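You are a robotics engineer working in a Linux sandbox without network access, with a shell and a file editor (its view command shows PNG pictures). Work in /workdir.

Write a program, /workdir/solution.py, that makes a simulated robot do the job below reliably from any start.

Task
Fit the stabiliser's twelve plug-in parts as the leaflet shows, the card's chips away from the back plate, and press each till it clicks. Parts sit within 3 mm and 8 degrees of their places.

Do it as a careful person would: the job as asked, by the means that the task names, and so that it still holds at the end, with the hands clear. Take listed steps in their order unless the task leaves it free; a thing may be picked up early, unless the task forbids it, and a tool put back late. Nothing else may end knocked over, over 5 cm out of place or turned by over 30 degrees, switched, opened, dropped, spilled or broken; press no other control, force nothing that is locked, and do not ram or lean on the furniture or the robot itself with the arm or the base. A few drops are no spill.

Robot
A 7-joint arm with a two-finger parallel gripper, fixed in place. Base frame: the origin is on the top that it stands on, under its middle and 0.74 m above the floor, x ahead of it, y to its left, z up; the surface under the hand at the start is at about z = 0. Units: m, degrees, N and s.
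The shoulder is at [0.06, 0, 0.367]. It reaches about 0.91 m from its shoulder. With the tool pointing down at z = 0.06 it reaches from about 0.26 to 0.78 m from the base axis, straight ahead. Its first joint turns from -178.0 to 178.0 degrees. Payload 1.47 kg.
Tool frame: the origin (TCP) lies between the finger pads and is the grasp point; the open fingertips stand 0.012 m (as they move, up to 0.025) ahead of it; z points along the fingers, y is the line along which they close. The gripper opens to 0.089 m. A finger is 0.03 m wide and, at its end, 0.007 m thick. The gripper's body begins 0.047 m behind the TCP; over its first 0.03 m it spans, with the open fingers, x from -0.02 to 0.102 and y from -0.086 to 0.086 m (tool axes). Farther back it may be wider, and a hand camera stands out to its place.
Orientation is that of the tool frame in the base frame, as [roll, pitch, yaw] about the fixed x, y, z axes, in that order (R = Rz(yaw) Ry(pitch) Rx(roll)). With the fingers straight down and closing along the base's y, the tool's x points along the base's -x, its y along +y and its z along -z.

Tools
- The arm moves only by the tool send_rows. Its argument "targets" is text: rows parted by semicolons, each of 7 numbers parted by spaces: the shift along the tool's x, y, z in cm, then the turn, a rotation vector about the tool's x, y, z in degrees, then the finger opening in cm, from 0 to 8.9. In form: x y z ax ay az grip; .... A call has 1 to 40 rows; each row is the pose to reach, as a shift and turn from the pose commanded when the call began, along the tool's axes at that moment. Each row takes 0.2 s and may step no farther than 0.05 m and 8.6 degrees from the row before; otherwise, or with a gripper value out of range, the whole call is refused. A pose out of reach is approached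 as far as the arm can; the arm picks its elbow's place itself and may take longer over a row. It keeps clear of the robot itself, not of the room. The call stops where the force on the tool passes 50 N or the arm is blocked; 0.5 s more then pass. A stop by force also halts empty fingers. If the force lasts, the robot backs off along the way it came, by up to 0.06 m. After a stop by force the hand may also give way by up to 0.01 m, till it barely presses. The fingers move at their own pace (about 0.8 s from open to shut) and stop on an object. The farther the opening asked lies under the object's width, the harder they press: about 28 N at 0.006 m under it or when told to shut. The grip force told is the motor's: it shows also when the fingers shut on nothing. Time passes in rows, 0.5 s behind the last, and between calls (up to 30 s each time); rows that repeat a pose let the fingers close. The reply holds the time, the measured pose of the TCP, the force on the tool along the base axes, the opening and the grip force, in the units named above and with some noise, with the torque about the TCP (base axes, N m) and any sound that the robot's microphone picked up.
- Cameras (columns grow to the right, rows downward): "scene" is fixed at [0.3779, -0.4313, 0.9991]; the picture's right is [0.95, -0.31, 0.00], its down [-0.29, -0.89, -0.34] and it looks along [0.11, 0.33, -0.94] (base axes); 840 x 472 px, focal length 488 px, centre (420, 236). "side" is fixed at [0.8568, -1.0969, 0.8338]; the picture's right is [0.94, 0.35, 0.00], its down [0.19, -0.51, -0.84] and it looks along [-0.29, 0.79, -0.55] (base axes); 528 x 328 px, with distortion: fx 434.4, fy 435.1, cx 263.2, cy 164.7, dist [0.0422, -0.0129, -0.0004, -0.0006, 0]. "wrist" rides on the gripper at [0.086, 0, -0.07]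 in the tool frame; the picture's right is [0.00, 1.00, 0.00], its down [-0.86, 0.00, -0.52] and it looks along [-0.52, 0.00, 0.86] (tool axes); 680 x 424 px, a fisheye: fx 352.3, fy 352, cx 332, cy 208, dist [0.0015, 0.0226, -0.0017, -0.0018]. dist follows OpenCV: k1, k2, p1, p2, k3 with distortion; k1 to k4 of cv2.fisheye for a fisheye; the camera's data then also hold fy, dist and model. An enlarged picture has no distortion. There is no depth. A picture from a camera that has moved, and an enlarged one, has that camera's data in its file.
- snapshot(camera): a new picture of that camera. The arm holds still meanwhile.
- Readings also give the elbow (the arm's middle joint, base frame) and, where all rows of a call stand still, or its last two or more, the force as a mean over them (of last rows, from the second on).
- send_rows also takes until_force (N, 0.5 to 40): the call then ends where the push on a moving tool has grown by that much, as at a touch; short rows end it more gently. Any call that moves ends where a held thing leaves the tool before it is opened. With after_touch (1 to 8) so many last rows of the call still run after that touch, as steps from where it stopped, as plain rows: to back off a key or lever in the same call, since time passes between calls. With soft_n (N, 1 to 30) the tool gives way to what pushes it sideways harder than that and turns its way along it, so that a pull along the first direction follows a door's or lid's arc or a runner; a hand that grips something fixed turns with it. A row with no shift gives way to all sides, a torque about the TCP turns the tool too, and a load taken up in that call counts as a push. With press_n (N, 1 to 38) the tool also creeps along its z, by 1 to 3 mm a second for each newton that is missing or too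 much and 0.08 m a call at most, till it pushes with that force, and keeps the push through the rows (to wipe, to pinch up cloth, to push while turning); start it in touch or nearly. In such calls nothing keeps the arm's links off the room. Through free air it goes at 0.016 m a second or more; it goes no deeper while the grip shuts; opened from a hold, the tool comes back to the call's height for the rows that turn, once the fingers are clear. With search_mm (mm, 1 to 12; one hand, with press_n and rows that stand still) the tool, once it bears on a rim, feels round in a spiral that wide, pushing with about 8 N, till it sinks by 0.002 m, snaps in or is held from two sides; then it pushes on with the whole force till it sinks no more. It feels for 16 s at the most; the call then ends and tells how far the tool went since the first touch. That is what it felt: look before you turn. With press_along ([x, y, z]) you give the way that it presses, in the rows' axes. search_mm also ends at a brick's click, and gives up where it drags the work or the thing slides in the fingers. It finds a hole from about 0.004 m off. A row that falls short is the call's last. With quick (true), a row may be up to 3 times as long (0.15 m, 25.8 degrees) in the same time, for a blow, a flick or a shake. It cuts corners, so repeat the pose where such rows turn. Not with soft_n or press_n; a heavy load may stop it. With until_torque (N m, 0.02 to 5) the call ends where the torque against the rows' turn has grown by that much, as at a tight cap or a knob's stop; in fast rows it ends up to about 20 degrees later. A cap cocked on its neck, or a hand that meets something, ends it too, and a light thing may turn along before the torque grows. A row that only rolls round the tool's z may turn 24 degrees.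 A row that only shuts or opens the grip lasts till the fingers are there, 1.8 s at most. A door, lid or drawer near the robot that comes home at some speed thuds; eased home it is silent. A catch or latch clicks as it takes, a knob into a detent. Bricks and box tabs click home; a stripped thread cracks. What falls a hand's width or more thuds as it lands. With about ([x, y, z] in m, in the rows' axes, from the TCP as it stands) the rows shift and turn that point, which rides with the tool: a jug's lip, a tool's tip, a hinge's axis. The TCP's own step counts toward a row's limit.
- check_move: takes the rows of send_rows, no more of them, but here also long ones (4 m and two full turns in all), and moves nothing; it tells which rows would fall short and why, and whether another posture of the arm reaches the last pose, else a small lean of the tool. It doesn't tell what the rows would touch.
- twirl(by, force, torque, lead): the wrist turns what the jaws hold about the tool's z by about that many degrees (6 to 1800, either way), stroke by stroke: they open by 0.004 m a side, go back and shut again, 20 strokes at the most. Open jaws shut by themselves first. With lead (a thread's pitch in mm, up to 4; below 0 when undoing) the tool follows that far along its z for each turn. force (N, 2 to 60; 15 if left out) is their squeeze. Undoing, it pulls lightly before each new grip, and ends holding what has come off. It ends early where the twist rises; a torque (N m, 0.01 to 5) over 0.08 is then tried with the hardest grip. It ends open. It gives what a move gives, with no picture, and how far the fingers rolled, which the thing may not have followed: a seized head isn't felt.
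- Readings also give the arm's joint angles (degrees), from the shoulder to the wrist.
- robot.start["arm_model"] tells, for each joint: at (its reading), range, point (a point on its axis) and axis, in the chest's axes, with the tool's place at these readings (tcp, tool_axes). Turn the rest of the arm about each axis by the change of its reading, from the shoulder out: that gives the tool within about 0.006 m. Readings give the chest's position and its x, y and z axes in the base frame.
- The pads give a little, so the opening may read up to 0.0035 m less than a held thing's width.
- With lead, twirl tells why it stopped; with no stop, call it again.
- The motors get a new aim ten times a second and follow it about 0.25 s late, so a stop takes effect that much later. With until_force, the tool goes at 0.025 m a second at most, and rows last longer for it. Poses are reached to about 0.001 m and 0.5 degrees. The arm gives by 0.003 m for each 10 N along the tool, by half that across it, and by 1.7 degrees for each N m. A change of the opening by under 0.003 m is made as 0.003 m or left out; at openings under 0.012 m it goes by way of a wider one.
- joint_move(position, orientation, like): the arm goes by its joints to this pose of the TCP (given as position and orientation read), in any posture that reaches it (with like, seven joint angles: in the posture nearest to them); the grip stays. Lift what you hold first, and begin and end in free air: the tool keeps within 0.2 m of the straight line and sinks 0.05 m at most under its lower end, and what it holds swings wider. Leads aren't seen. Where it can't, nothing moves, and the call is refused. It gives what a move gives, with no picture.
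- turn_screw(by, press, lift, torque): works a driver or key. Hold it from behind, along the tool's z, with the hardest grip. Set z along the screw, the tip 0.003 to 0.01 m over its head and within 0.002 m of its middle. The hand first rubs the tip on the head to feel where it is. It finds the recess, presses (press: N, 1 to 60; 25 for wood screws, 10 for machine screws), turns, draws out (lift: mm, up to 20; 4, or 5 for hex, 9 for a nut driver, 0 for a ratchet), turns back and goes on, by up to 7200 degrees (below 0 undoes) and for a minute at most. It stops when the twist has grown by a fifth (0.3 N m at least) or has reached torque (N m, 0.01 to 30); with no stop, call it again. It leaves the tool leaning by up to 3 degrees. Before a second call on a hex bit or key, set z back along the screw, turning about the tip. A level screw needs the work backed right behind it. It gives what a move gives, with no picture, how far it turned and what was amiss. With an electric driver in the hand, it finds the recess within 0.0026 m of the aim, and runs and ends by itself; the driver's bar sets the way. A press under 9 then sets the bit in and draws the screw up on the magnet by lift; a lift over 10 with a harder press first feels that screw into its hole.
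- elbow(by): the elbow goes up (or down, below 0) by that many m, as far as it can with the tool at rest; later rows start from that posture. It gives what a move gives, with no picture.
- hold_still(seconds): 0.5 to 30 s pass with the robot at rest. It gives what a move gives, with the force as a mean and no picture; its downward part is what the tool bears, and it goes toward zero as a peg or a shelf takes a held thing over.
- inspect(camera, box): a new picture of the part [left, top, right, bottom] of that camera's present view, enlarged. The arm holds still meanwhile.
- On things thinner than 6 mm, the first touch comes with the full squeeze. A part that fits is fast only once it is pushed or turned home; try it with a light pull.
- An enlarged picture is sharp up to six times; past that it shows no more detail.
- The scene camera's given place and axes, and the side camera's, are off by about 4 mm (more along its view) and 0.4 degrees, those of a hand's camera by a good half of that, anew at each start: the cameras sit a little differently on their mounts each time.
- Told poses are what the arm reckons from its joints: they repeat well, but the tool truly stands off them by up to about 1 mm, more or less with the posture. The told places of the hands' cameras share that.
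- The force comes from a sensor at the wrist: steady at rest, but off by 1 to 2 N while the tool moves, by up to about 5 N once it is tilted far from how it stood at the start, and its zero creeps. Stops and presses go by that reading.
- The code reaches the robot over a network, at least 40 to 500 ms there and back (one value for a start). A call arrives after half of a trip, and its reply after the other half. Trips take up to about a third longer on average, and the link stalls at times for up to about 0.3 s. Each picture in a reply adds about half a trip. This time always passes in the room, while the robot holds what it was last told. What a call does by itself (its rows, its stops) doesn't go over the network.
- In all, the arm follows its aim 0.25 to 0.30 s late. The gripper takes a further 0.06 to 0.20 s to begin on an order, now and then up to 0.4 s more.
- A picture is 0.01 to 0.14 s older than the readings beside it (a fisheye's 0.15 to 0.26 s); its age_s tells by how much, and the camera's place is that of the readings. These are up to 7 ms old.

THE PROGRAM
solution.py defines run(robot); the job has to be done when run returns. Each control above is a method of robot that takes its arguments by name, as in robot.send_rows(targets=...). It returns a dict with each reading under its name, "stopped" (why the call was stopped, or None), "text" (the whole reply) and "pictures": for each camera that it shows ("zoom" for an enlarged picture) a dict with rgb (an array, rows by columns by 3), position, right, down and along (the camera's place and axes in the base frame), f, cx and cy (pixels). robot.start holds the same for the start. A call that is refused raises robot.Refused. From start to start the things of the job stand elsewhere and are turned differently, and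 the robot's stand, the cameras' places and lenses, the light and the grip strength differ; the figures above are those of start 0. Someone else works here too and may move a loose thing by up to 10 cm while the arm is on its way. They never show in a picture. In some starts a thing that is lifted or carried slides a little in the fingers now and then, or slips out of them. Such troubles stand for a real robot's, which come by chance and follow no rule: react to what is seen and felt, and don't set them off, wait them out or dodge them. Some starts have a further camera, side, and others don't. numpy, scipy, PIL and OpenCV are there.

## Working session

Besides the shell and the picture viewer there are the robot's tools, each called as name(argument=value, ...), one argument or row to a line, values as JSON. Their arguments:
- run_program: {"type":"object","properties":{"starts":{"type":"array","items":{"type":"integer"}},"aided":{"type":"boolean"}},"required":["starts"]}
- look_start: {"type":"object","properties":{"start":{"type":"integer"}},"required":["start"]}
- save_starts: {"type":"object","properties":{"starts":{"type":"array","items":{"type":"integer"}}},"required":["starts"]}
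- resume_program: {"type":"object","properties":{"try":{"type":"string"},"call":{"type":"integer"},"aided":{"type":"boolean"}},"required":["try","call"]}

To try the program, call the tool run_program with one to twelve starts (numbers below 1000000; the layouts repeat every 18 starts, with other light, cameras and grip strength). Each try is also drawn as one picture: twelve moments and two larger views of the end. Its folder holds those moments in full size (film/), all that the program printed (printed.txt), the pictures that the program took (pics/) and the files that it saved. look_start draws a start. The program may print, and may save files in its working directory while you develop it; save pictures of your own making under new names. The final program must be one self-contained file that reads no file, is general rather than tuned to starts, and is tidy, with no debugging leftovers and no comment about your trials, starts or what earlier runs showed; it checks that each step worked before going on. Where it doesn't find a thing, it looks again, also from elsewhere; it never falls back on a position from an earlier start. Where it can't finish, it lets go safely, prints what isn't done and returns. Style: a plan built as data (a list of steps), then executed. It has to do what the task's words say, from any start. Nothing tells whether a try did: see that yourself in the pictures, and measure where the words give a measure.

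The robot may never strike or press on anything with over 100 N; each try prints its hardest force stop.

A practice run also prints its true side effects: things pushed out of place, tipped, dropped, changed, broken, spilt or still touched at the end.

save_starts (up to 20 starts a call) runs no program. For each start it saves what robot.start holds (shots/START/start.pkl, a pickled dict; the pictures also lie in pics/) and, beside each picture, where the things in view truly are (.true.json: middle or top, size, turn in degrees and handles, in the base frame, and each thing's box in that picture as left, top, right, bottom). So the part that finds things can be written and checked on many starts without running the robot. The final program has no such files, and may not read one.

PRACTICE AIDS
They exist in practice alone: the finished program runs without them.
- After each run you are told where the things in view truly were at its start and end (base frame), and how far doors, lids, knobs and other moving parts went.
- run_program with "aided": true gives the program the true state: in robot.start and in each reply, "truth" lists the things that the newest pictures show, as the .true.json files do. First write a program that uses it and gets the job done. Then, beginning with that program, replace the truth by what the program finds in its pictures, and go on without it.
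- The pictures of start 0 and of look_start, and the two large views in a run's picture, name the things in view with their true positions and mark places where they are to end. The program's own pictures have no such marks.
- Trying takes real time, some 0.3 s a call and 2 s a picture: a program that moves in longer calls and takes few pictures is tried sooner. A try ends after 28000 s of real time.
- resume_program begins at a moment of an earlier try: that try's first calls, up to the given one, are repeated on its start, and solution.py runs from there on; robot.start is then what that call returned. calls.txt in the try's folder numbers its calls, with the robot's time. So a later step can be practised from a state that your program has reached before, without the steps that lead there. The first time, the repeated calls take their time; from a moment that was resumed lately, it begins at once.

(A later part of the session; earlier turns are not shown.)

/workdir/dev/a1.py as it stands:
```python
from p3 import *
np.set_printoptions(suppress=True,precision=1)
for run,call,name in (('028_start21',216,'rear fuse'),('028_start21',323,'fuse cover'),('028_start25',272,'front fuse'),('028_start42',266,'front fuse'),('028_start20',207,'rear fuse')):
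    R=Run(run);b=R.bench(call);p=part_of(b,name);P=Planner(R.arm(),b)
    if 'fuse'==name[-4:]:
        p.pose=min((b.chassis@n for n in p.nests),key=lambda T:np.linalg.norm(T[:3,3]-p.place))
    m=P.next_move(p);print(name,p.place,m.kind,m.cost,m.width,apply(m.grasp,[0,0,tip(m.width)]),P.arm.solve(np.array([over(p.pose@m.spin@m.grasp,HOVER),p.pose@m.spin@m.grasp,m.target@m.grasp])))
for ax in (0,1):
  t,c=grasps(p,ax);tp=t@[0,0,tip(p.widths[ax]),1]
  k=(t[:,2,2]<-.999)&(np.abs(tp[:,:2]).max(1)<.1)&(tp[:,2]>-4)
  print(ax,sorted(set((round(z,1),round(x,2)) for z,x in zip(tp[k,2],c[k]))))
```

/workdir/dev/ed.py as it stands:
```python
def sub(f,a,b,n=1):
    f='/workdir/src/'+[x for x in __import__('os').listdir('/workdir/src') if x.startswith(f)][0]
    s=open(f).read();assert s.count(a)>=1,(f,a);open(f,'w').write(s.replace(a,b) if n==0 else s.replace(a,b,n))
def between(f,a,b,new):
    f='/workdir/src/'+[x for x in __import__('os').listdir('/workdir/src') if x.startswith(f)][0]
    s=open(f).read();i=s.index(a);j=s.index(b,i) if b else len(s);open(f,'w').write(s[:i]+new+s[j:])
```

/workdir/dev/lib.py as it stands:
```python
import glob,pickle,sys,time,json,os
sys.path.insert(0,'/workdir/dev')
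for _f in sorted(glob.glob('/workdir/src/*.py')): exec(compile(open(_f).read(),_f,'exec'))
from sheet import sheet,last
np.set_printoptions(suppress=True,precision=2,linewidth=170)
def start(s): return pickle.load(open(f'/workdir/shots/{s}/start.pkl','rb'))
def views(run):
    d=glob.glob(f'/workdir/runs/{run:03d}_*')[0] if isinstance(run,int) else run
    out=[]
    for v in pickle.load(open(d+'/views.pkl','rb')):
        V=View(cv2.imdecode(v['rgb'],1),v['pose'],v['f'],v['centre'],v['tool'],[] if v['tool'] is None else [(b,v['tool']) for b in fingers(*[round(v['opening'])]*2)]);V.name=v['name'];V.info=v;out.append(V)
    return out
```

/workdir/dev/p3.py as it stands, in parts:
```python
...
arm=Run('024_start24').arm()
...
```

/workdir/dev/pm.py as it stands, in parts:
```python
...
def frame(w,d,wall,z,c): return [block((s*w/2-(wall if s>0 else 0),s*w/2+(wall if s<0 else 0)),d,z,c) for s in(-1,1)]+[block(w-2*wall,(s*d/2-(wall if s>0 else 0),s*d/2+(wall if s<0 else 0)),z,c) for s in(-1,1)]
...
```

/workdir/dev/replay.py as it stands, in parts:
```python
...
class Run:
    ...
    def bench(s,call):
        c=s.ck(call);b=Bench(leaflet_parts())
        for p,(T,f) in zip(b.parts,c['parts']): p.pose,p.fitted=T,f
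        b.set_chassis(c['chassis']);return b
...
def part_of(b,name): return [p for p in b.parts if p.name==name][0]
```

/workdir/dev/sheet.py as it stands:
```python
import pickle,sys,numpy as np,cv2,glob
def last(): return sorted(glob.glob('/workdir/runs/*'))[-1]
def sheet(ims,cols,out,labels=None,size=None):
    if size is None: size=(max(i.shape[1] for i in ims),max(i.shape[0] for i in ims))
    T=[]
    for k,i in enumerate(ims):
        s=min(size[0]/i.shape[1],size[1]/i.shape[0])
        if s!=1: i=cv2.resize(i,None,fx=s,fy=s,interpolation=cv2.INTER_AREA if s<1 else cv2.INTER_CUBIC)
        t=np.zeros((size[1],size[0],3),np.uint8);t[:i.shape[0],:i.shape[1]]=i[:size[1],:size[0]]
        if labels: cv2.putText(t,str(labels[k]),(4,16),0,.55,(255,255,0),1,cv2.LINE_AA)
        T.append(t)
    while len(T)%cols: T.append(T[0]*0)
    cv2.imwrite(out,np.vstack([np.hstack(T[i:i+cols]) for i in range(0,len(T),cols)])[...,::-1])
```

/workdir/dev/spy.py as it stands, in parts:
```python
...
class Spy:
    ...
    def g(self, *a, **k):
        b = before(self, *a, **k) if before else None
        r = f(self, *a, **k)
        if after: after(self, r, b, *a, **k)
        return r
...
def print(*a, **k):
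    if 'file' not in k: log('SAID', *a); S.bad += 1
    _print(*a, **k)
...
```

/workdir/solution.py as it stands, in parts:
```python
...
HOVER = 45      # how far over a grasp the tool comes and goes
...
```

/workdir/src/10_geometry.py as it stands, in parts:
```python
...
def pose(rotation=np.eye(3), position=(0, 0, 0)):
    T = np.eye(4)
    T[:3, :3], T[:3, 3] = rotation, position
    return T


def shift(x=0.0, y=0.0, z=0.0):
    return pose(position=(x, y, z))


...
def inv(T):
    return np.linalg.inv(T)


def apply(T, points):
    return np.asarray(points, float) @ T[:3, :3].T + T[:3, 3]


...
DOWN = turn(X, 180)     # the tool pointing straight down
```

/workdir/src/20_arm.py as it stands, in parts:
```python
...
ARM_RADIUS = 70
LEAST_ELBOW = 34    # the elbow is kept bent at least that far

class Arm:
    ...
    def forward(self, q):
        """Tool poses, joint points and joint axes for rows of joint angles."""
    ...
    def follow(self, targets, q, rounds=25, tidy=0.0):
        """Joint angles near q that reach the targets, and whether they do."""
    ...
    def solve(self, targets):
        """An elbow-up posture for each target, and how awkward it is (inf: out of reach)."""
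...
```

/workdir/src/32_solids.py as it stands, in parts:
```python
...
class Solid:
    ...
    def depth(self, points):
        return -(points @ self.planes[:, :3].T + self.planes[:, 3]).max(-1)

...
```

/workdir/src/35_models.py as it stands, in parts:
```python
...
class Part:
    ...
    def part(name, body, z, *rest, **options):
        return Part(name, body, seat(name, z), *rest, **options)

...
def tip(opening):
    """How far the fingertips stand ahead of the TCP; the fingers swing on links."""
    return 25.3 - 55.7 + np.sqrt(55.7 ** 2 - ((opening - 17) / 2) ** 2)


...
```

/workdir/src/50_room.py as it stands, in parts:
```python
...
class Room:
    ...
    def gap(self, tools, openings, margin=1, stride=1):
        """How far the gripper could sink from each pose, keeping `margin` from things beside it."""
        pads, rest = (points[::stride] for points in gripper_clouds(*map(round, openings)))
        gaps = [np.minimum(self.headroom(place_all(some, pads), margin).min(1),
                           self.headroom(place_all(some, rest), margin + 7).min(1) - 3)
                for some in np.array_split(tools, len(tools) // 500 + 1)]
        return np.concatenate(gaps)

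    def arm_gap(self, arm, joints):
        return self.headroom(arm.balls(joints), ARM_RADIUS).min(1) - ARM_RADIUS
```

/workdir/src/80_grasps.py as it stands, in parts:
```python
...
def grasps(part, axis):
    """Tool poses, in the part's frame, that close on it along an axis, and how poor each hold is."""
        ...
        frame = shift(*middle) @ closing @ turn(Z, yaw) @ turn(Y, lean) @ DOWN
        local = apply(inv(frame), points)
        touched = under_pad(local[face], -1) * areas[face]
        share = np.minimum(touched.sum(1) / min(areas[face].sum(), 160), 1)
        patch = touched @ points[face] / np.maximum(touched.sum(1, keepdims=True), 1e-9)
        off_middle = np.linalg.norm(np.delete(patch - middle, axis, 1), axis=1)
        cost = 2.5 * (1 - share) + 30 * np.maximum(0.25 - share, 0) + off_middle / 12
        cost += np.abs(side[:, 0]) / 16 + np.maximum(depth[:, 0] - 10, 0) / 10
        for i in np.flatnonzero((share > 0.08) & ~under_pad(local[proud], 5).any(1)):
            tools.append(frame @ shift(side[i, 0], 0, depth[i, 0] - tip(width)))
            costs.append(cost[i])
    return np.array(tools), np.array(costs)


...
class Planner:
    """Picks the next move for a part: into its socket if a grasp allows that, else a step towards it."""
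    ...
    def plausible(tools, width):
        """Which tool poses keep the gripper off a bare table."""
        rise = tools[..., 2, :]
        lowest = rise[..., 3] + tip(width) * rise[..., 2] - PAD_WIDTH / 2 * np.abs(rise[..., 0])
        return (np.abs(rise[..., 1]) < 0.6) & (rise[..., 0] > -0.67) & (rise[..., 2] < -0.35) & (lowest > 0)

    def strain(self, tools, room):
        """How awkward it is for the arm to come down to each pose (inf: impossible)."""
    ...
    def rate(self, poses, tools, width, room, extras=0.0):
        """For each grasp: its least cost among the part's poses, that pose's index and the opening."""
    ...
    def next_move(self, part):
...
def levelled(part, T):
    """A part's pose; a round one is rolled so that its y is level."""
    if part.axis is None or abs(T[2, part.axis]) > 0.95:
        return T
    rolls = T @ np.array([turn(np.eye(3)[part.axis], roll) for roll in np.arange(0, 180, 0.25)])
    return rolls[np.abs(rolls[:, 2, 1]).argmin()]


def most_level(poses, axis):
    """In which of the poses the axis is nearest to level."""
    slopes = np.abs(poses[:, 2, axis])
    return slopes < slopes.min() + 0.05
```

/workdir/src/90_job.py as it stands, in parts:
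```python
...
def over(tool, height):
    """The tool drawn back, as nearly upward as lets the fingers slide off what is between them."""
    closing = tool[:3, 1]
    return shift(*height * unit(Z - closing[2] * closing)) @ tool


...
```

```bash
cd /workdir/dev; cat > e1.py <<'E'
from ed import *
sub('80','''        for i in np.flatnonzero((share''','''        if part.axis not in (None, axis) and abs(frame[part.axis, 2]) < 0.7:
            cost += 2 * np.maximum(1 - depth[:, 0], 0)      # pads short of its middle squeeze a round part out
        for i in np.flatnonzero((share''')
E
python3 e1.py; python3 a1.py | grep -E "fuse" | cut -c1-90; cat r1.py; (time timeout 500 python3 -u r1.py "heat sink") 2>&1 | tail -40
```

```text
rear fuse [184.7 239.2  23.2] seat 6.538344292064821 10.2 [ 0.  0. -1.] (array([[ 62.5,  -
fuse cover [231.2 134.6  23.1] seat 2.9119943534313752 54 [-0.3 -0.   9.5] (array([[ 39.2,
front fuse [639.9 441.6  22.8] seat 8.59625647252834 10.2 [16. -0. -1.] (array([[ 37.1,  7
front fuse [ 763.8 -238.9   22.5] seat 18.190588324820663 10.2 [ 8.1  0.  -0.3] (array([[-
rear fuse [204.8 288.2  23.3] seat 5.067827396396314 37.8 [-0.  0.  1.] (array([[ 63.3,   
"""regression on logged close-ups of a part, without prior: r1.py NAME [standing]"""
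from replay import *
import lib
name=sys.argv[1];only=len(sys.argv)>2
_r=lib.refine;found=[]
def spyr(*a,**k):
    s=_r(*a,**k);found.append(s);return s
lib.refine=spyr
ims=[];tags=[]
for d in sorted(glob.glob('/workdir/runs/02[3468]*')+glob.glob('/workdir/runs/0[3-9]*')):
    if not os.path.exists(d+'/spy.txt') or not glob.glob(d+'/ck*'): continue
    R=Run(os.path.basename(d));cur=None
    for l in open(d+'/log.txt'):
        m=re.match(r' *(\d+) ([A-Z ]+) real',l)
        if m: cur=m.group(2).lower();c0=int(m.group(1))
        if ' survey' in l: c0=int(l.split()[0])
        if cur and cur.endswith(name) and ' study ' in l and 'truth' in l:
            c1=int(l.split()[0]);g=[np.array(x.split(),float) for x in re.findall(r'\[([-\d. ]*)\]',l)]
            b=R.bench(c1);p=part_of(b,cur);p.pose=None;near=apply(b.chassis,g[0])+g[2]
            if only and not (g[0][1]<-200 and near[2]>9): continue
            C=[c for c in R.M if c0<c<=c1 and 'wrist' in R.lines[c]][:2];V=[R.view(c) for c in C];found.clear();t=time.time()
            s=identify(p,V,near+[1,-1,0],b);rivals=[f for f in found if p.angle(f.pose,s.pose)>45]
            r=max(rivals,key=lambda f:f.merit) if rivals else None
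            print(os.path.basename(d)[:3],os.path.basename(d)[9:],c1,'%.2f/%.2f/%.2f'%(s.outline,s.merit,s.cover),(s.pose[2,:3]*10).round().astype(int),'err',(apply(s.pose,p.body.middle)-near).round(1),
                  'rival %.2f %s %d'%(r.merit,(r.pose[2,:3]*10).round().astype(int),p.angle(r.pose,s.pose)) if r else '','%.0fs'%(time.time()-t),flush=True)
            ims.append(overlay(V[-1],p.body,s.pose));tags.append(c1)
sheet(ims[:24],6,'/workdir/dev/out.png',tags[:24],(250,230))
023 18 536 0.86/1.42/0.93 [ 0 10  0] err [-0.8  0.1 -0.3] rival 1.29 [ 0 10  0] 179 1s
023 18 560 0.78/1.34/0.95 [ 0 10  0] err [-0.  -0.1 -0.3] rival 1.28 [ 1 10  1] 175 3s
023 18 587 0.58/1.20/0.73 [ 0  0 10] err [ 0.5 -0.  -0.6] rival 0.98 [-10   0   0] 89 3s
023 19 722 0.88/1.44/0.98 [ 0 10  0] err [-0.5  0.1 -0.3] rival 1.40 [ 0 10  0] 179 0s
023 19 744 0.79/1.36/0.96 [ 0 10  0] err [-0.6 -0.3  0. ] rival 1.34 [ -1 -10   0] 179 3s
023 19 777 0.58/1.15/0.58 [ 0  0 10] err [ 0.1 -0.5 -0.4] rival 0.95 [  0   0 -10] 179 3s
023 19 795 0.57/1.12/0.59 [ 0  0 10] err [-0.1 -0.3 -0.6] rival 0.93 [  0   0 -10] 179 3s
023 19 831 0.57/1.12/0.59 [ 0  0 10] err [-0.1 -0.4 -0.6] rival 0.93 [  0   0 -10] 179 3s
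024 27 575 0.80/1.43/0.93 [ 0 10  0] err [-1.3  1.2  0.5] rival 1.28 [ 0 10  0] 178 3s
024 27 611 0.61/1.23/0.63 [ 0  0 10] err [-0.6  0.4 -0.3] rival 0.92 [-10   0   0] 90 4s
024 27 625 0.58/1.20/0.58 [ 0  0 10] err [-1.3  1.1  0. ] rival 0.92 [  0   0 -10] 177 4s
024 33 628 0.81/1.42/0.97 [ 0 10  0] err [0.4 0.1 0.4] rival 1.39 [ 0 10  0] 179 1s
024 33 657 0.63/1.22/0.62 [ 0  0 10] err [ 0.4  0.3 -0.2] rival 0.99 [  0   0 -10] 179 3s
024 33 685 0.63/1.21/0.43 [-10   0   0] err [ 0.3 -0.6 -0.5] rival 1.13 [-10   0   0] 179 4s
024 33 713 0.70/1.26/0.63 [-10   0   0] err [-0.1 -0.3 -0.3] rival 1.18 [-10   0   0] 179 3s
024 33 740 0.64/1.20/0.45 [  0   0 -10] err [ 0.7 -0.   0.7] rival 1.06 [ 0  0 10] 179 3s
024 33 765 0.82/1.42/0.57 [-10   0   0] err [ 0.4  0.6 -0.2] rival 1.27 [-10   0   0] 179 1s
024 33 792 0.83/1.48/0.69 [ 0  0 10] err [ 0.5  0.3 -0.3] rival 1.20 [  0   0 -10] 179 1s
026 22 549 0.87/1.48/0.95 [ 0 10  0] err [ 0.6  0.9 -0.2] rival 1.37 [ 0 10  0] 179 1s
026 22 577 0.59/1.18/0.57 [ 0  0 10] err [ 0.9  0.4 -1. ] rival 0.97 [  0   0 -10] 179 3s
026 52 653 0.77/1.28/0.95 [ 0 10  0] err [ 0.2 -0.1  0.1] rival 1.25 [  0 -10   0] 179 3s
026 52 678 0.74/1.35/0.98 [ 0 10  0] err [ 0.4 -0.2  0.5] rival 1.31 [ 0 10  0] 179 4s
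026 52 706 0.68/1.31/0.63 [ 0  0 10] err [ 0.1 -0.5 -1. ] rival 1.00 [  0   0 -10] 179 4s
028 20 474 0.84/1.46/0.97 [ 0 10  0] err [-0.4 -0.8  0.7] rival 1.34 [ 0 10  0] 179 1s
028 20 500 0.59/1.25/0.53 [ 0  0 10] err [-0.4 -0.3  0. ] rival 0.92 [  0   0 -10] 179 4s
028 21 550 0.83/1.39/0.97 [ 0 10  0] err [-0.7 -0.5 -0.2] rival 1.38 [ 0 10  0] 179 1s
028 21 575 0.69/1.29/0.72 [ 0  0 10] err [-1.  -0.6 -0.4] rival 1.11 [-10   0   0] 90 3s
028 21 586 0.63/1.30/0.49 [ 0  0 10] err [-0.9 -0.5 -0.6] rival 1.12 [  0   1 -10] 173 4s
028 21 601 0.74/1.38/0.61 [ 0  0 10] err [-0.7  0.  -0.4] rival 1.14 [  0   0 -10] 179 4s
028 42 546 0.87/1.45/0.95 [ 0 10  0] err [-0.4  0.7  0.1] rival 1.35 [ 0 10  0] 179 1s
028 42 571 0.62/1.20/0.53 [ 0  0 10] err [-0.7 -0.6 -0.1] rival 0.94 [  0   0 -10] 179 3s

real	1m21.575s
user	2m12.875s
sys	0m5.031s
```

View /workdir/dev/out.png

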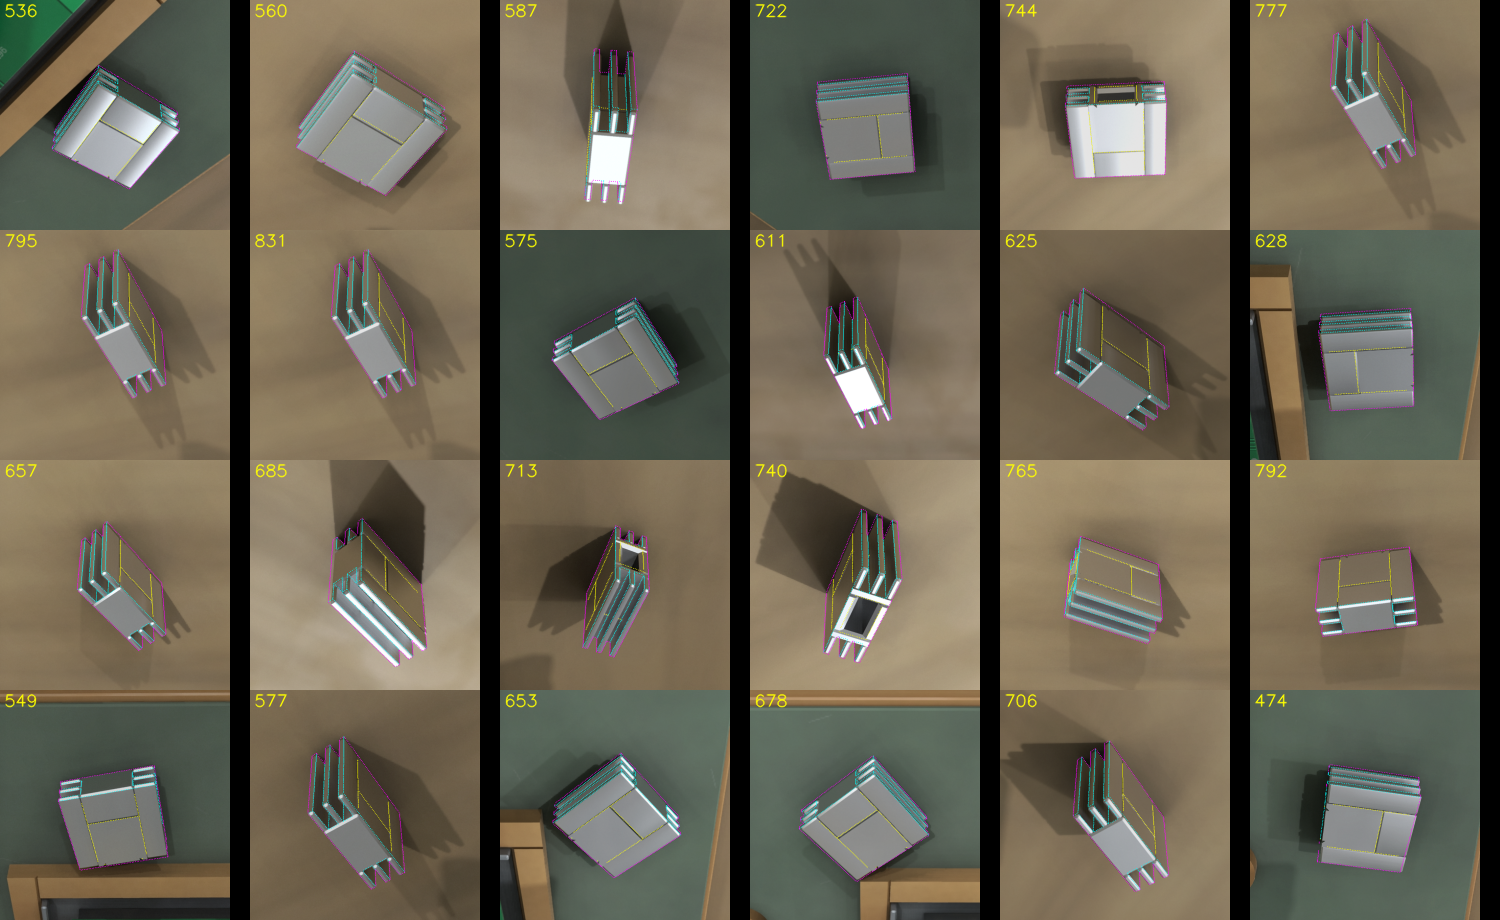

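```bash
cd /workdir/dev; grep -n "FRONT FUSE" -A9 ../runs/028_start42/log.txt | cut -c1-150 | head -14; grep -E "^2(7[0-9]) " ../runs/028_start42/spy.txt | cut -c1-150;  cat > a1.py <<'E'
from p3 import *
np.set_printoptions(suppress=True,precision=1,linewidth=200)
for run,call,name in (('028_start42',266,'front fuse'),):
    R=Run(run);b=R.bench(call);p=part_of(b,name);P=Planner(R.arm(),b)
    p.pose=min((b.chassis@n for n in p.nests),key=lambda T:np.linalg.norm(T[:3,3]-p.place))
    room=b.room(p)
    for ax in (0,1):
        t,c=grasps(p,ax);st=levelled(p,p.pose)@p.spins;st=st[most_level(st,ax)]
        if ax==0: st=st[:1]
        use=np.flatnonzero(P.plausible(st[:,None]@t,p.widths[ax]).any(0))
        cost,which,op=P.rate(st,t[use],p.widths[ax],room)
        for i in np.argsort(cost+c[use])[:8]:
            T=st[which[i]]@t[use[i]];print(ax,'%.1f %.1f'%(cost[i],c[use[i]]),op[i],T[:3,2]*10,apply(inv(p.pose)@T,[0,0,tip(p.widths[ax])]),P.arm.solve(T[None]))
E
python3 a1.py
```

```text
69: 264 FRONT FUSE real 222
70- 271  study True ['0.86/1.15/0.79', '0.64/0.92/0.54'] at [-254.9  -31.2   22.9] up [ 0  0 10] truth-est [ 1.1 -0.3  0.5]
71- 271  move upright cost 10.2 w 37.8 16 16 lean -35 -35 tip [0.  9.3 7.7]
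72- 276  glance 0.77 [ 0.7 -0.1  0. ]
73- 283  picked 38.1 27N
74- 286  release; at [  72.3 -216.7  -31.3] [-0.4 -1.   1.4]
75: 288 FRONT FUSE real 239
76- 301  study True ['0.58/0.76/0.66', '0.57/0.69/0.58', '0.55/0.71/0.54', '0.52/0.68/0.50'] at [   1.9 -289.4    4.5] up [ 0  0 10] truth-est [ 0.6  
77- 301  move seat cost 3.7 w 37.8 16 16 lean 0 0 tip [ 0. -0.  1.]
78- 304  glance 0.56 [ 0.7 -0.1 -0.1]
79- 311  picked 38.1 28N
80- 315  in hand [0.1 0.1 0.1] truth-est [ 1.1  0.4 -0.1]
81- 316  socket [-0.5 -0.2 -0.4  0.  -0.  -0. ]
82- 318    *  F=[2.2, -0.9, 0.7] w=38.1/28.2 snap stopped in row 10: the force on the tool changed by as much as was asked 
270 hold_still  {'seconds': 0.5} t=494.2 p=[ 763.4 -240.   119.4] F=[-0.7, 0.0, 0.8] w=88.7/0.1   
271 inspect {'camera': 'wrist', 'box': [268, 86, 384, 184]}
272 send_rows 18 {} t=503.0 p=[ 750.4 -232.1   90. ] F=[-0.4, -0.5, 0.8] w=54.1/0.1   
273 send_rows 18 {} t=507.3 p=[ 760.2 -235.1   92.6] F=[-0.7, -0.2, 0.5] w=54.1/0.1   
274 send_rows 3 {} t=508.7 p=[ 763.3 -234.3   95.1] F=[-1.0, -0.4, 0.7] w=54.1/0.0   
275 hold_still  {'seconds': 0.5} t=509.9 p=[ 763.4 -234.4   95.3] F=[-0.9, -0.6, 0.7] w=54.1/0.0   
276 inspect {'camera': 'wrist', 'box': [257, 82, 403, 202]}
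277 send_rows 2 {} t=511.3 p=[ 764.6 -234.4   80.8] F=[-0.7, -0.8, 0.8] w=54.1/0.1   
278 send_rows 8 {'until_force': 5} t=513.7 p=[ 764.4 -234.7   52.6] F=[-1.0, -0.7, 0.9] w=54.1/0.1   
279 send_rows 2 {} t=514.8 p=[ 764.2 -235.8   52.1] F=[-1.0, -0.5, 0.8] w=54.1/0.1   
0 inf 7.8 0.0 [ 0.  -9.1 -4.2] [ 0.  -5.2 -6.4] (array([[  0.3, 105.8,  -5.5,  34. , -61. ,  79. , 111.6]]), array([inf]))
0 inf 7.6 0.0 [ 0.  -9.1 -4.2] [ 0.  -3.5 -2.8] (array([[  0.1, 105.5,  -4.9,  34. , -61.5,  78.8, 111.6]]), array([inf]))
0 inf 7.3 0.0 [ 0.  -9.1 -4.2] [ 0.  -1.8  0.8] (array([[  0.1, 103.1,  -5.2,  34. , -61.7,  78.3, 112.4]]), array([inf]))
0 inf 7.6 0.0 [ 0.  -9.1 -4.2] [ 0.  -0.1  4.5] (array([[ -0.1, 104.2,  -5.4,  34. , -61.1,  78.4, 111.7]]), array([inf]))
0 inf 7.8 0.0 [ 0.  -9.1 -4.2] [0.  1.6 8.1] (array([[  0.6,  86.1,  -4.8,  39.3, -64.2,  73.3, 121.3]]), array([inf]))
0 inf 8.1 0.0 [ 0.  -9.1 -4.2] [ 0.   3.3 11.7] (array([[ -0.4, 101.6,  -4.5,  34. , -62.4,  77.8, 112.4]]), array([inf]))
0 inf 3.4 0.0 [ 0.  -9.1 -4.2] [ 0.  -4.3 -6.8] (array([[  0.2, 106. ,  -5.5,  34. , -61. ,  79. , 111.5]]), array([inf]))
0 inf 3.1 0.0 [ 0.  -9.1 -4.2] [ 0.  -2.6 -3.2] (array([[  0. , 104.6,  -4.8,  34. , -61.6,  78.4, 112.3]]), array([inf]))
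1 1.2 12.9 26.2 [  0.9   0.  -10. ] [8.1 0.  0.3] (array([[-19.5,  78.7,   0. ,  38.1,   2. ,  58.6, -20.6]]), array([1.2]))
1 1.2 12.9 26.2 [  0.9   0.  -10. ] [8.1 0.  0.3] (array([[-19.5,  78.7,   0. ,  38.1,   2. ,  58.6, -20.6]]), array([1.2]))
1 1.2 12.9 26.2 [  0.9   0.  -10. ] [8.1 0.  0.3] (array([[-19.5,  78.7,   0. ,  38.1,   2. ,  58.6, -20.6]]), array([1.2]))
1 1.2 12.9 26.2 [  0.9   0.  -10. ] [8.1 0.  0.3] (array([[-19.5,  78.7,   0. ,  38.1,   2. ,  58.6, -20.6]]), array([1.2]))
1 1.7 12.9 26.2 [  0.9   0.  -10. ] [ 8.1 -0.   0.3] (array([[-16.7,  78.9,  -7.7,  38. ,  10.8,  59. , 156.8]]), array([2.1]))
1 1.7 12.9 26.2 [  0.9   0.  -10. ] [ 8.1 -0.   0.3] (array([[-16.7,  78.9,  -7.7,  38. ,  10.8,  59. , 156.8]]), array([2.1]))
1 1.7 12.9 26.2 [  0.9   0.  -10. ] [8.1 0.  0.3] (array([[-16.7,  78.9,  -7.7,  38. ,  10.8,  59. , 156.8]]), array([2.1]))
1 1.7 12.9 26.2 [  0.9   0.  -10. ] [ 8.1 -0.   0.3] (array([[-16.7,  78.9,  -7.7,  38. ,  10.8,  59. , 156.8]]), array([2.1]))
```

```bash
cd /workdir/dev; cat > a1.py <<'E'
from p3 import *
np.set_printoptions(suppress=True,precision=1,linewidth=200)
for run,call,name in (('028_start42',266,'front fuse'),):
    R=Run(run);b=R.bench(call);p=part_of(b,name);P=Planner(R.arm(),b)
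    p.pose=min((b.chassis@n for n in p.nests),key=lambda T:np.linalg.norm(T[:3,3]-p.place))
    room=b.room(p);print(p.pose,b.chassis)
    for ax in (1,):
        t,c=grasps(p,ax);st=levelled(p,p.pose)@p.spins;st=st[most_level(st,ax)]
        T=st[0]@t;tp=t@[0,0,tip(p.widths[ax]),1]
        for i in np.flatnonzero((T[:,2,2]<-.999)&(np.abs(np.abs(tp[:,2])-1)<.1)):
            print(tp[i,:3],T[i,:3,3],T[i,:3,0],'%.1f'%c[i],room.gap(T[i][None],(10,26),3),P.strain(T[i][None],room),P.arm.solve(T[i][None]))
E
python3 a1.py | head -60
```

```text
[[  -1.     0.     0.   763.8]
 [  -0.    -1.    -0.  -238.9]
 [   0.    -0.     1.    22.5]
 [   0.     0.     0.     1. ]] [[  -1.     0.     0.   509. ]
 [  -0.    -1.    -0.  -271.4]
 [   0.    -0.     1.     0. ]
 [   0.     0.     0.     1. ]]
[-20.  -0.  -1.] [ 783.8 -238.9   46.7] [-1. -0.  0.] 8.5 [0.9] [inf] (array([[-17.8,  91.6,  -5.8,  34. ,   5.9,  82.5, 161.6]]), array([inf]))
[-16.  -0.  -1.] [ 779.8 -238.9   46.7] [-1. -0.  0.] 7.1 [0.9] [inf] (array([[-17.3,  86.2,  -5.8,  34. ,   6. ,  78.4, 161. ]]), array([inf]))
[-12.  -0.  -1.] [ 775.8 -238.9   46.7] [-1. -0.  0.] 5.3 [0.9] [inf] (array([[-16.7,  81.1,  -5.9,  34. ,   6.3,  74.1, 160.4]]), array([inf]))
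[-8. -0. -1.] [ 771.8 -239.    46.7] [-1. -0.  0.] 3.8 [0.9] [inf] (array([[-17.4,  86. ,  -6. ,  34. ,   6.3,  76.1, 160.6]]), array([inf]))
[-4. -0. -1.] [ 767.8 -239.    46.7] [-1. -0.  0.] 2.7 [0.9] [inf] (array([[-17.6,  87.2,  -6.2,  34. ,   6.5,  75.9, 160.5]]), array([inf]))
[ 0. -0. -1.] [ 763.8 -239.    46.7] [-1. -0.  0.] 2.0 [0.9] [inf] (array([[-16.5,  78.3,  -6.3,  34. ,   6.9,  69.4, 159.6]]), array([inf]))
[ 4. -0. -1.] [ 759.8 -239.    46.8] [-1. -0.  0.] 2.7 [0.9] [inf] (array([[-17.6,  86.5,  -6.7,  34. ,   7.1,  73.7, 159.9]]), array([inf]))
[ 8. -0. -1.] [ 755.8 -239.    46.8] [-1. -0.  0.] 3.8 [0.9] [inf] (array([[-16. ,  74.7,  -6.9,  40.5,   7.7,  65.3, 158.7]]), array([inf]))
[12. -0. -1.] [ 751.8 -239.    46.8] [-1. -0.  0.] 5.3 [0.9] [inf] (array([[-17.8,  86.4,  -6.8,  34. ,   7.2,  72.4, 159.6]]), array([inf]))
[16. -0. -1.] [ 747.8 -239.    46.8] [-1. -0.  0.] 7.1 [0.9] [inf] (array([[-16.9,  79.7,  -6.9,  34. ,   7.5,  67.3, 158.8]]), array([inf]))
[20. -0. -1.] [ 743.8 -239.    46.8] [-1. -0.  0.] 8.5 [0.9] [inf] (array([[-17.7,  84.7,  -7. ,  34. ,   7.5,  69.9, 159. ]]), array([inf]))
[20. -0. -1.] [ 743.8 -239.    46.8] [ 1.  0. -0.] 4.9 [0.9] [inf] (array([[-19.3,  84.6,  -0. ,  34. ,   0.1,  69.8, -19.4]]), array([inf]))
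[16. -0. -1.] [ 747.8 -239.    46.8] [ 1.  0. -0.] 3.7 [0.9] [inf] (array([[-19.2,  79.7,  -0. ,  34. ,   0.1,  67.2, -19.3]]), array([inf]))
[12. -0. -1.] [ 751.8 -239.    46.8] [ 1.  0. -0.] 3.0 [0.9] [inf] (array([[-19.1,  85.3,  -0. ,  34. ,   0.1,  71.6, -19.2]]), array([inf]))
[ 8. -0. -1.] [ 755.8 -239.    46.8] [ 1.  0. -0.] 2.5 [0.9] [inf] (array([[-19. ,  76.4,  -0. ,  37.4,   0.1,  66.6, -19.1]]), array([inf]))
[ 4. -0. -1.] [ 759.8 -239.    46.8] [ 1.  0. -0.] 1.9 [0.9] [inf] (array([[-18.9,  84.5,  -0. ,  34. ,   0.1,  72.4, -19. ]]), array([inf]))
[ 0.  0. -1.] [ 763.8 -239.    46.7] [ 1.  0. -0.] 1.3 [0.9] [inf] (array([[-18.8,  78.1,  -0. ,  34. ,   0.1,  69.2, -18.9]]), array([inf]))
[-4.  0. -1.] [ 767.8 -239.    46.7] [ 1.  0. -0.] 1.9 [0.9] [inf] (array([[-18.7,  87.2,  -0. ,  34. ,   0.1,  75.9, -18.8]]), array([inf]))
[-8.  0. -1.] [ 771.8 -239.    46.7] [ 1.  0. -0.] 2.5 [0.9] [inf] (array([[-18.6,  86.3,  -0. ,  34. ,   0.1,  76.3, -18.7]]), array([inf]))
[-12.   0.  -1.] [ 775.8 -238.9   46.7] [ 1.  0. -0.] 3.0 [0.9] [inf] (array([[-18.5,  78. ,  -0. ,  34. ,   0.1,  72.1, -18.6]]), array([inf]))
[-16.   0.  -1.] [ 779.8 -238.9   46.7] [ 1.  0. -0.] 3.7 [0.9] [inf] (array([[-18.4,  79.6,  -0. ,  34. ,   0.1,  74.2, -18.5]]), array([inf]))
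[-20.   0.  -1.] [ 783.8 -238.9   46.7] [ 1.  0. -0.] 4.9 [0.9] [inf] (array([[-18.3,  96.4,  -0. ,  34. ,   0.1,  85.7, -18.4]]), array([inf]))
```

```bash
cd /workdir/dev; cat > a1.py <<'E'
from p3 import *
np.set_printoptions(suppress=True,precision=1,linewidth=200)
for run,call,name in (('028_start42',266,'front fuse'),):
    R=Run(run);b=R.bench(call);p=part_of(b,name);P=Planner(R.arm(),b)
    p.pose=min((b.chassis@n for n in p.nests),key=lambda T:np.linalg.norm(T[:3,3]-p.place))
    room=b.room(p)
    for ax in (0,):
        t,c=grasps(p,ax);st=levelled(p,p.pose)@p.spins;st=st[most_level(st,ax)]
        T=st[0]@t;g=room.gap(T,(38,54),3);k=np.flatnonzero((g>.7)&P.plausible(T,38)&(c<4));print(len(k))
        q,s=P.arm.solve(T[k]);q2,s2=P.arm.solve(shift(z=45)@T[k]);s3=P.strain(T[k],room)
        for j in np.flatnonzero(np.isfinite(s)|np.isfinite(s2))[:30]:
            i=k[j];print(T[i,:3,3],T[i,:3,2]*10,'%.1f'%c[i],g[i].round(1),q[j],s[j].round(1),q2[j,3].round(),s2[j].round(1),s3[j].round(1), room.arm_gap(P.arm,q[j:j+1]))
E
python3 a1.py | head -60; grep -E "^2(7[6-9]|8[0-3]) " ../runs/028_start42/spy.txt | cut -c1-150; grep -A12 -E "^ *27[6]" ../runs/028_start42/calls.txt | head -20 | cut -c1-200
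```

```text
150
[ 763.8 -230.7   47.9] [ 0.  -8.2 -5.8] 3.9 1.0 [ -3.2  91.8  -3.8  34.  -55.5  70.5 110.7] inf 37.0 1.4 inf [20.9]
[ 763.8 -232.9   48.5] [ 0.  -7.6 -6.4] 3.9 0.7 [ -4.7  89.1  -2.8  34.  -51.9  67.9 108.5] inf 39.0 1.1 inf [49.8]
[ 763.8 -231.9   49.7] [ 0.  -6.4 -7.7] 3.6 0.8 [ -7.6  84.8  -1.   34.  -43.8  64.  102.8] inf 42.0 0.8 inf [96.3]
[ 763.8 -234.3   50.2] [-0.  -5.7 -8.2] 3.6 1.0 [ -9.1  83.8  -0.8  34.  -38.4  62.8  98.8] inf 42.0 0.9 inf [107.2]
[ 763.8 -234.3   50.2] [-0.  -5.7 -8.2] 3.6 1.0 [ -9.   83.9  -0.9  34.  -38.4  62.8 -81.2] inf 41.0 0.9 inf [106.3]
[ 763.8 -231.9   49.7] [ 0.  -6.4 -7.7] 3.6 0.8 [ -7.6  84.9  -1.1  34.  -43.7  64.  -77.2] inf 42.0 0.8 inf [95.5]
276 inspect {'camera': 'wrist', 'box': [257, 82, 403, 202]}
277 send_rows 2 {} t=511.3 p=[ 764.6 -234.4   80.8] F=[-0.7, -0.8, 0.8] w=54.1/0.1   
278 send_rows 8 {'until_force': 5} t=513.7 p=[ 764.4 -234.7   52.6] F=[-1.0, -0.7, 0.9] w=54.1/0.1   
279 send_rows 2 {} t=514.8 p=[ 764.2 -235.8   52.1] F=[-1.0, -0.5, 0.8] w=54.1/0.1   
280 send_rows 2 {} t=515.9 p=[ 764.2 -234.8   52.1] F=[-0.8, -1.0, 0.5] w=54.1/0.0   
281 send_rows 4 {'until_force': 3} t=517.4 p=[ 764.8 -234.7   50.6] F=[-0.7, -0.8, 0.6] w=54.1/0.1   
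282 send_rows 2 {} t=519.5 p=[ 764.5 -235.8   49.9] F=[-1.0, -0.6, 0.5] w=38.1/27.5   
283 send_rows 5 {} t=521.2 p=[ 764.6 -235.7   75.1] F=[-0.9, -0.5, 0.4] w=38.1/27.3   
276 510.1 s inspect
277 511.3 s send_rows
278 513.7 s send_rows
279 514.8 s send_rows
280 515.9 s send_rows
281 517.4 s send_rows
282 519.5 s send_rows
283 521.2 s send_rows
284 525.7 s send_rows
285 526.9 s hold_still
286 530.8 s send_rows
287 532.3 s send_rows
288 534.0 s send_rows
```

```bash
cd /workdir/dev; cat >> a1.py <<'E'
import lib
for le in (34,30,26,22):
    lib.LEAST_ELBOW=le
    g_=P.arm.follow.__globals__;g_['LEAST_ELBOW']=le
    q2,s2=P.arm.solve(shift(z=45)@T[k]);m=np.isfinite(s2)
    for rounds in (6,12,30):
        q,r=P.arm.follow(T[k][m],q2[m],rounds);e=np.linalg.norm((P.arm.forward(q)[0]-T[k][m])[:,:3,3],axis=1)
        print(le,rounds,m.sum(),r.sum(),q[:,3].round(),e.round(1))
E
python3 a1.py | tail -12
```

```text
34 6 6 0 [34. 34. 34. 34. 34. 34.] [67.  46.7  9.6  6.9  8.2 10.8]
34 12 6 0 [34. 34. 34. 34. 34. 34.] [66.4 45.1  9.4  6.8  8.  10.6]
34 30 6 0 [34. 34. 34. 34. 34. 34.] [65.4 44.   8.9  6.4  7.5 10. ]
30 6 6 4 [30. 30. 33. 33. 33. 32.] [75.6 33.   0.   0.   0.   0. ]
30 12 6 4 [30. 30. 33. 33. 33. 32.] [71.4 32.6  0.   0.   0.   0. ]
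30 30 6 4 [30. 30. 33. 33. 33. 32.] [64.3 31.5  0.   0.   0.   0. ]
26 6 8 4 [26. 26. 33. 33. 26. 26. 33. 32.] [67.4 21.5  0.   0.  54.5 55.8  0.   0. ]
26 12 8 4 [26. 26. 33. 33. 26. 26. 33. 32.] [62.5 21.   0.   0.  50.8 52.   0.   0. ]
26 30 8 4 [26. 26. 33. 33. 26. 26. 33. 32.] [53.2 19.5  0.   0.  49.4 50.4  0.   0. ]
22 6 8 4 [22. 22. 33. 33. 22. 22. 33. 32.] [24.2  3.9  0.   0.   8.2  7.4  0.   0. ]
22 12 8 4 [22. 22. 33. 33. 22. 22. 33. 32.] [16.3  4.2  0.   0.   7.4  8.6  0.   0. ]
22 30 8 4 [22. 22. 33. 33. 22. 22. 33. 32.] [2.  2.7 0.  0.  7.5 8.6 0.  0. ]
```

```bash
cd /workdir/dev; sed -i 's/LEAST_ELBOW = 34 /LEAST_ELBOW = 29 /' ../src/20_arm.py; cat > a1.py <<'E'
from p3 import *
np.set_printoptions(suppress=True,precision=1,linewidth=200)
for run,call,name in (('028_start21',216,'rear fuse'),('028_start25',272,'front fuse'),('028_start42',266,'front fuse')):
    R=Run(run);b=R.bench(call);p=part_of(b,name);P=Planner(R.arm(),b)
    if 'fuse'==name[-4:]:
        p.pose=min((b.chassis@n for n in p.nests),key=lambda T:np.linalg.norm(T[:3,3]-p.place))
    m=P.next_move(p);print(name,p.place,m.kind,m.cost,m.width,apply(m.grasp,[0,0,tip(m.width)]),P.arm.solve(np.array([over(p.pose@m.spin@m.grasp,HOVER),p.pose@m.spin@m.grasp,m.target@m.grasp])))
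print(P.arm.solve(np.array([shift(x,0,60)@DOWN for x in (770,775,780,785)])))
E
python3 a1.py; timeout 300 python3 -u r1.py fuse | tail -30
```

```text
rear fuse [184.7 239.2  23.2] seat 6.538344292064821 10.2 [ 0.  0. -1.] (array([[ 62.5,  -0.3,   0. , 169.2,   0.4,  11. ,  62.1],
       [ 62.2,  14.2,   0.4, 167. ,   0.9,  -1.3,  61.7],
       [ 36.1,  19.5,  -0. , 146.5,  -0.3,  14.1,  36.4]]), array([2.2, 3. , 0.6]))
front fuse [639.9 441.6  22.8] seat 8.156283439213698 10.2 [12. -0. -1.] (array([[ 37.2,  73.2,   0. ,  39.8,   0. ,  67. ,  -7.7],
       [ 37.2,  80. ,   0. ,  34.7,   0. ,  65.4,  -7.7],
       [ 38.9,  36.7,   0. , 113.6,   0.1,  29.8,  -6. ]]), array([1. , 1.5, 0. ]))
front fuse [ 763.8 -238.9   22.5] upright 10.237744845256813 37.8 [0.  9.3 7.7] (array([[ -9.1,  75.4,  -0.5,  41.5, -38.8,  63. ,  98.8],
       [ -9.2,  84. ,  -0.5,  33. , -38.8,  62.9,  98.9],
       [  2.7,  43.8,  -0.1, 149. ,   0.3, -47.8,   0.3]]), array([0.9, 1.7, 0. ]))
(array([[-0. , 73.4, -0. , 44.9,  0. , 61.8,  0. ],
       [-0. , 76.2, -0. , 39.6,  0. , 64.2,  0. ],
       [-0. , 80.5, -0. , 31.5,  0. , 67.9,  0. ],
       [-0. , 85. , -0. , 29. ,  0. , 71.9,  0. ]]), array([0.5, 1. , 1.8, inf]))
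023 19 300 0.66/0.94/0.86 [ 0  0 10] err [0.1 0.  0. ]  0s
023 19 336 0.66/0.95/0.86 [ 0  0 10] err [ 0.  -0.9  0. ]  0s
024 24 236 0.69/0.99/0.86 [ 0  0 10] err [ 0.1 -0.2 -0.1]  0s
024 24 245 0.71/1.01/0.86 [ 0  0 10] err [ 0.1 -0.3 -0.1]  0s
024 24 262 0.72/1.02/0.87 [ 0  0 10] err [ 0.2 -0.2 -0.1]  0s
024 24 280 0.70/0.99/0.85 [ 0  0 10] err [-0.  -0.2 -0.1]  0s
024 27 278 0.66/0.92/0.85 [ 0  0 10] err [-1.4  0.1  0.2]  0s
024 27 308 0.72/0.99/0.87 [ 0  0 10] err [-0.8 -0.3  0.3]  0s
024 33 306 0.75/1.02/0.86 [-1  0 10] err [ 0.   0.5 -0.2]  0s
024 33 335 0.75/1.04/0.87 [ 0  0 10] err [ 0.1  0.5 -0.3]  0s
024 34 232 0.70/0.99/0.87 [ 0  0 10] err [ 0.5 -0.6 -0.2]  0s
024 34 261 0.73/1.02/0.88 [ 0  0 10] err [ 0.3 -0.7 -0.4]  0s
026 22 221 0.66/0.95/0.87 [ 0  0 10] err [ 0.2  0.5 -0.5]  0s
026 22 250 0.70/0.99/0.85 [ 0  0 10] err [ 0.3  0.6 -0.6]  0s
026 52 290 0.72/1.01/0.86 [ 0  0 10] err [-0.1  0.1 -0.3]  0s
026 52 318 0.66/0.95/0.86 [ 0  0 10] err [-0.1  0.  -0.4]  0s
028 20 211 0.78/1.07/0.85 [ 0  0 10] err [-0.1 -0.9  0.3]  0s
028 20 242 0.76/1.06/0.86 [ 0  0 10] err [ 0.1 -1.1  0.4]  0s
028 21 221 0.69/0.99/0.86 [ 0  0 10] err [ 0.1 -0.5  0.2]  0s
028 21 240 0.67/0.97/0.84 [ 0  0 10] err [-0.2 -0.7  0.2]  0s
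028 21 277 0.80/1.10/0.04 [ 0  1 10] err [-0.7 -0.1  0.3]  0s
028 21 293 0.79/1.07/0.82 [ 0  0 10] err [-0.6 -0.4  0.2]  0s
028 25 235 0.70/1.00/0.89 [ 0  0 10] err [-0.2  0.8 -0.2]  0s
028 25 276 0.74/1.03/0.89 [ 0  0 10] err [-0.4  0.3 -0.3]  0s
028 25 284 0.74/1.04/0.90 [ 0  0 10] err [-0.6  0.2 -0.2]  0s
028 25 301 0.68/0.97/0.86 [ 0  0 10] err [-0.3 -0.1 -0.2]  0s
028 25 320 0.69/0.99/0.86 [ 0  0 10] err [-0.6  0.  -0.2]  0s
028 42 235 0.69/0.97/0.86 [ 0  0 10] err [-1.   0.5 -0.3]  0s
028 42 271 0.64/0.92/0.84 [ 0  0 10] err [-1.1  0.3 -0.5]  0s
028 42 301 0.58/0.69/0.82 [ 0  0 10] err [-0.7  0.8 -0.8]  0s
```

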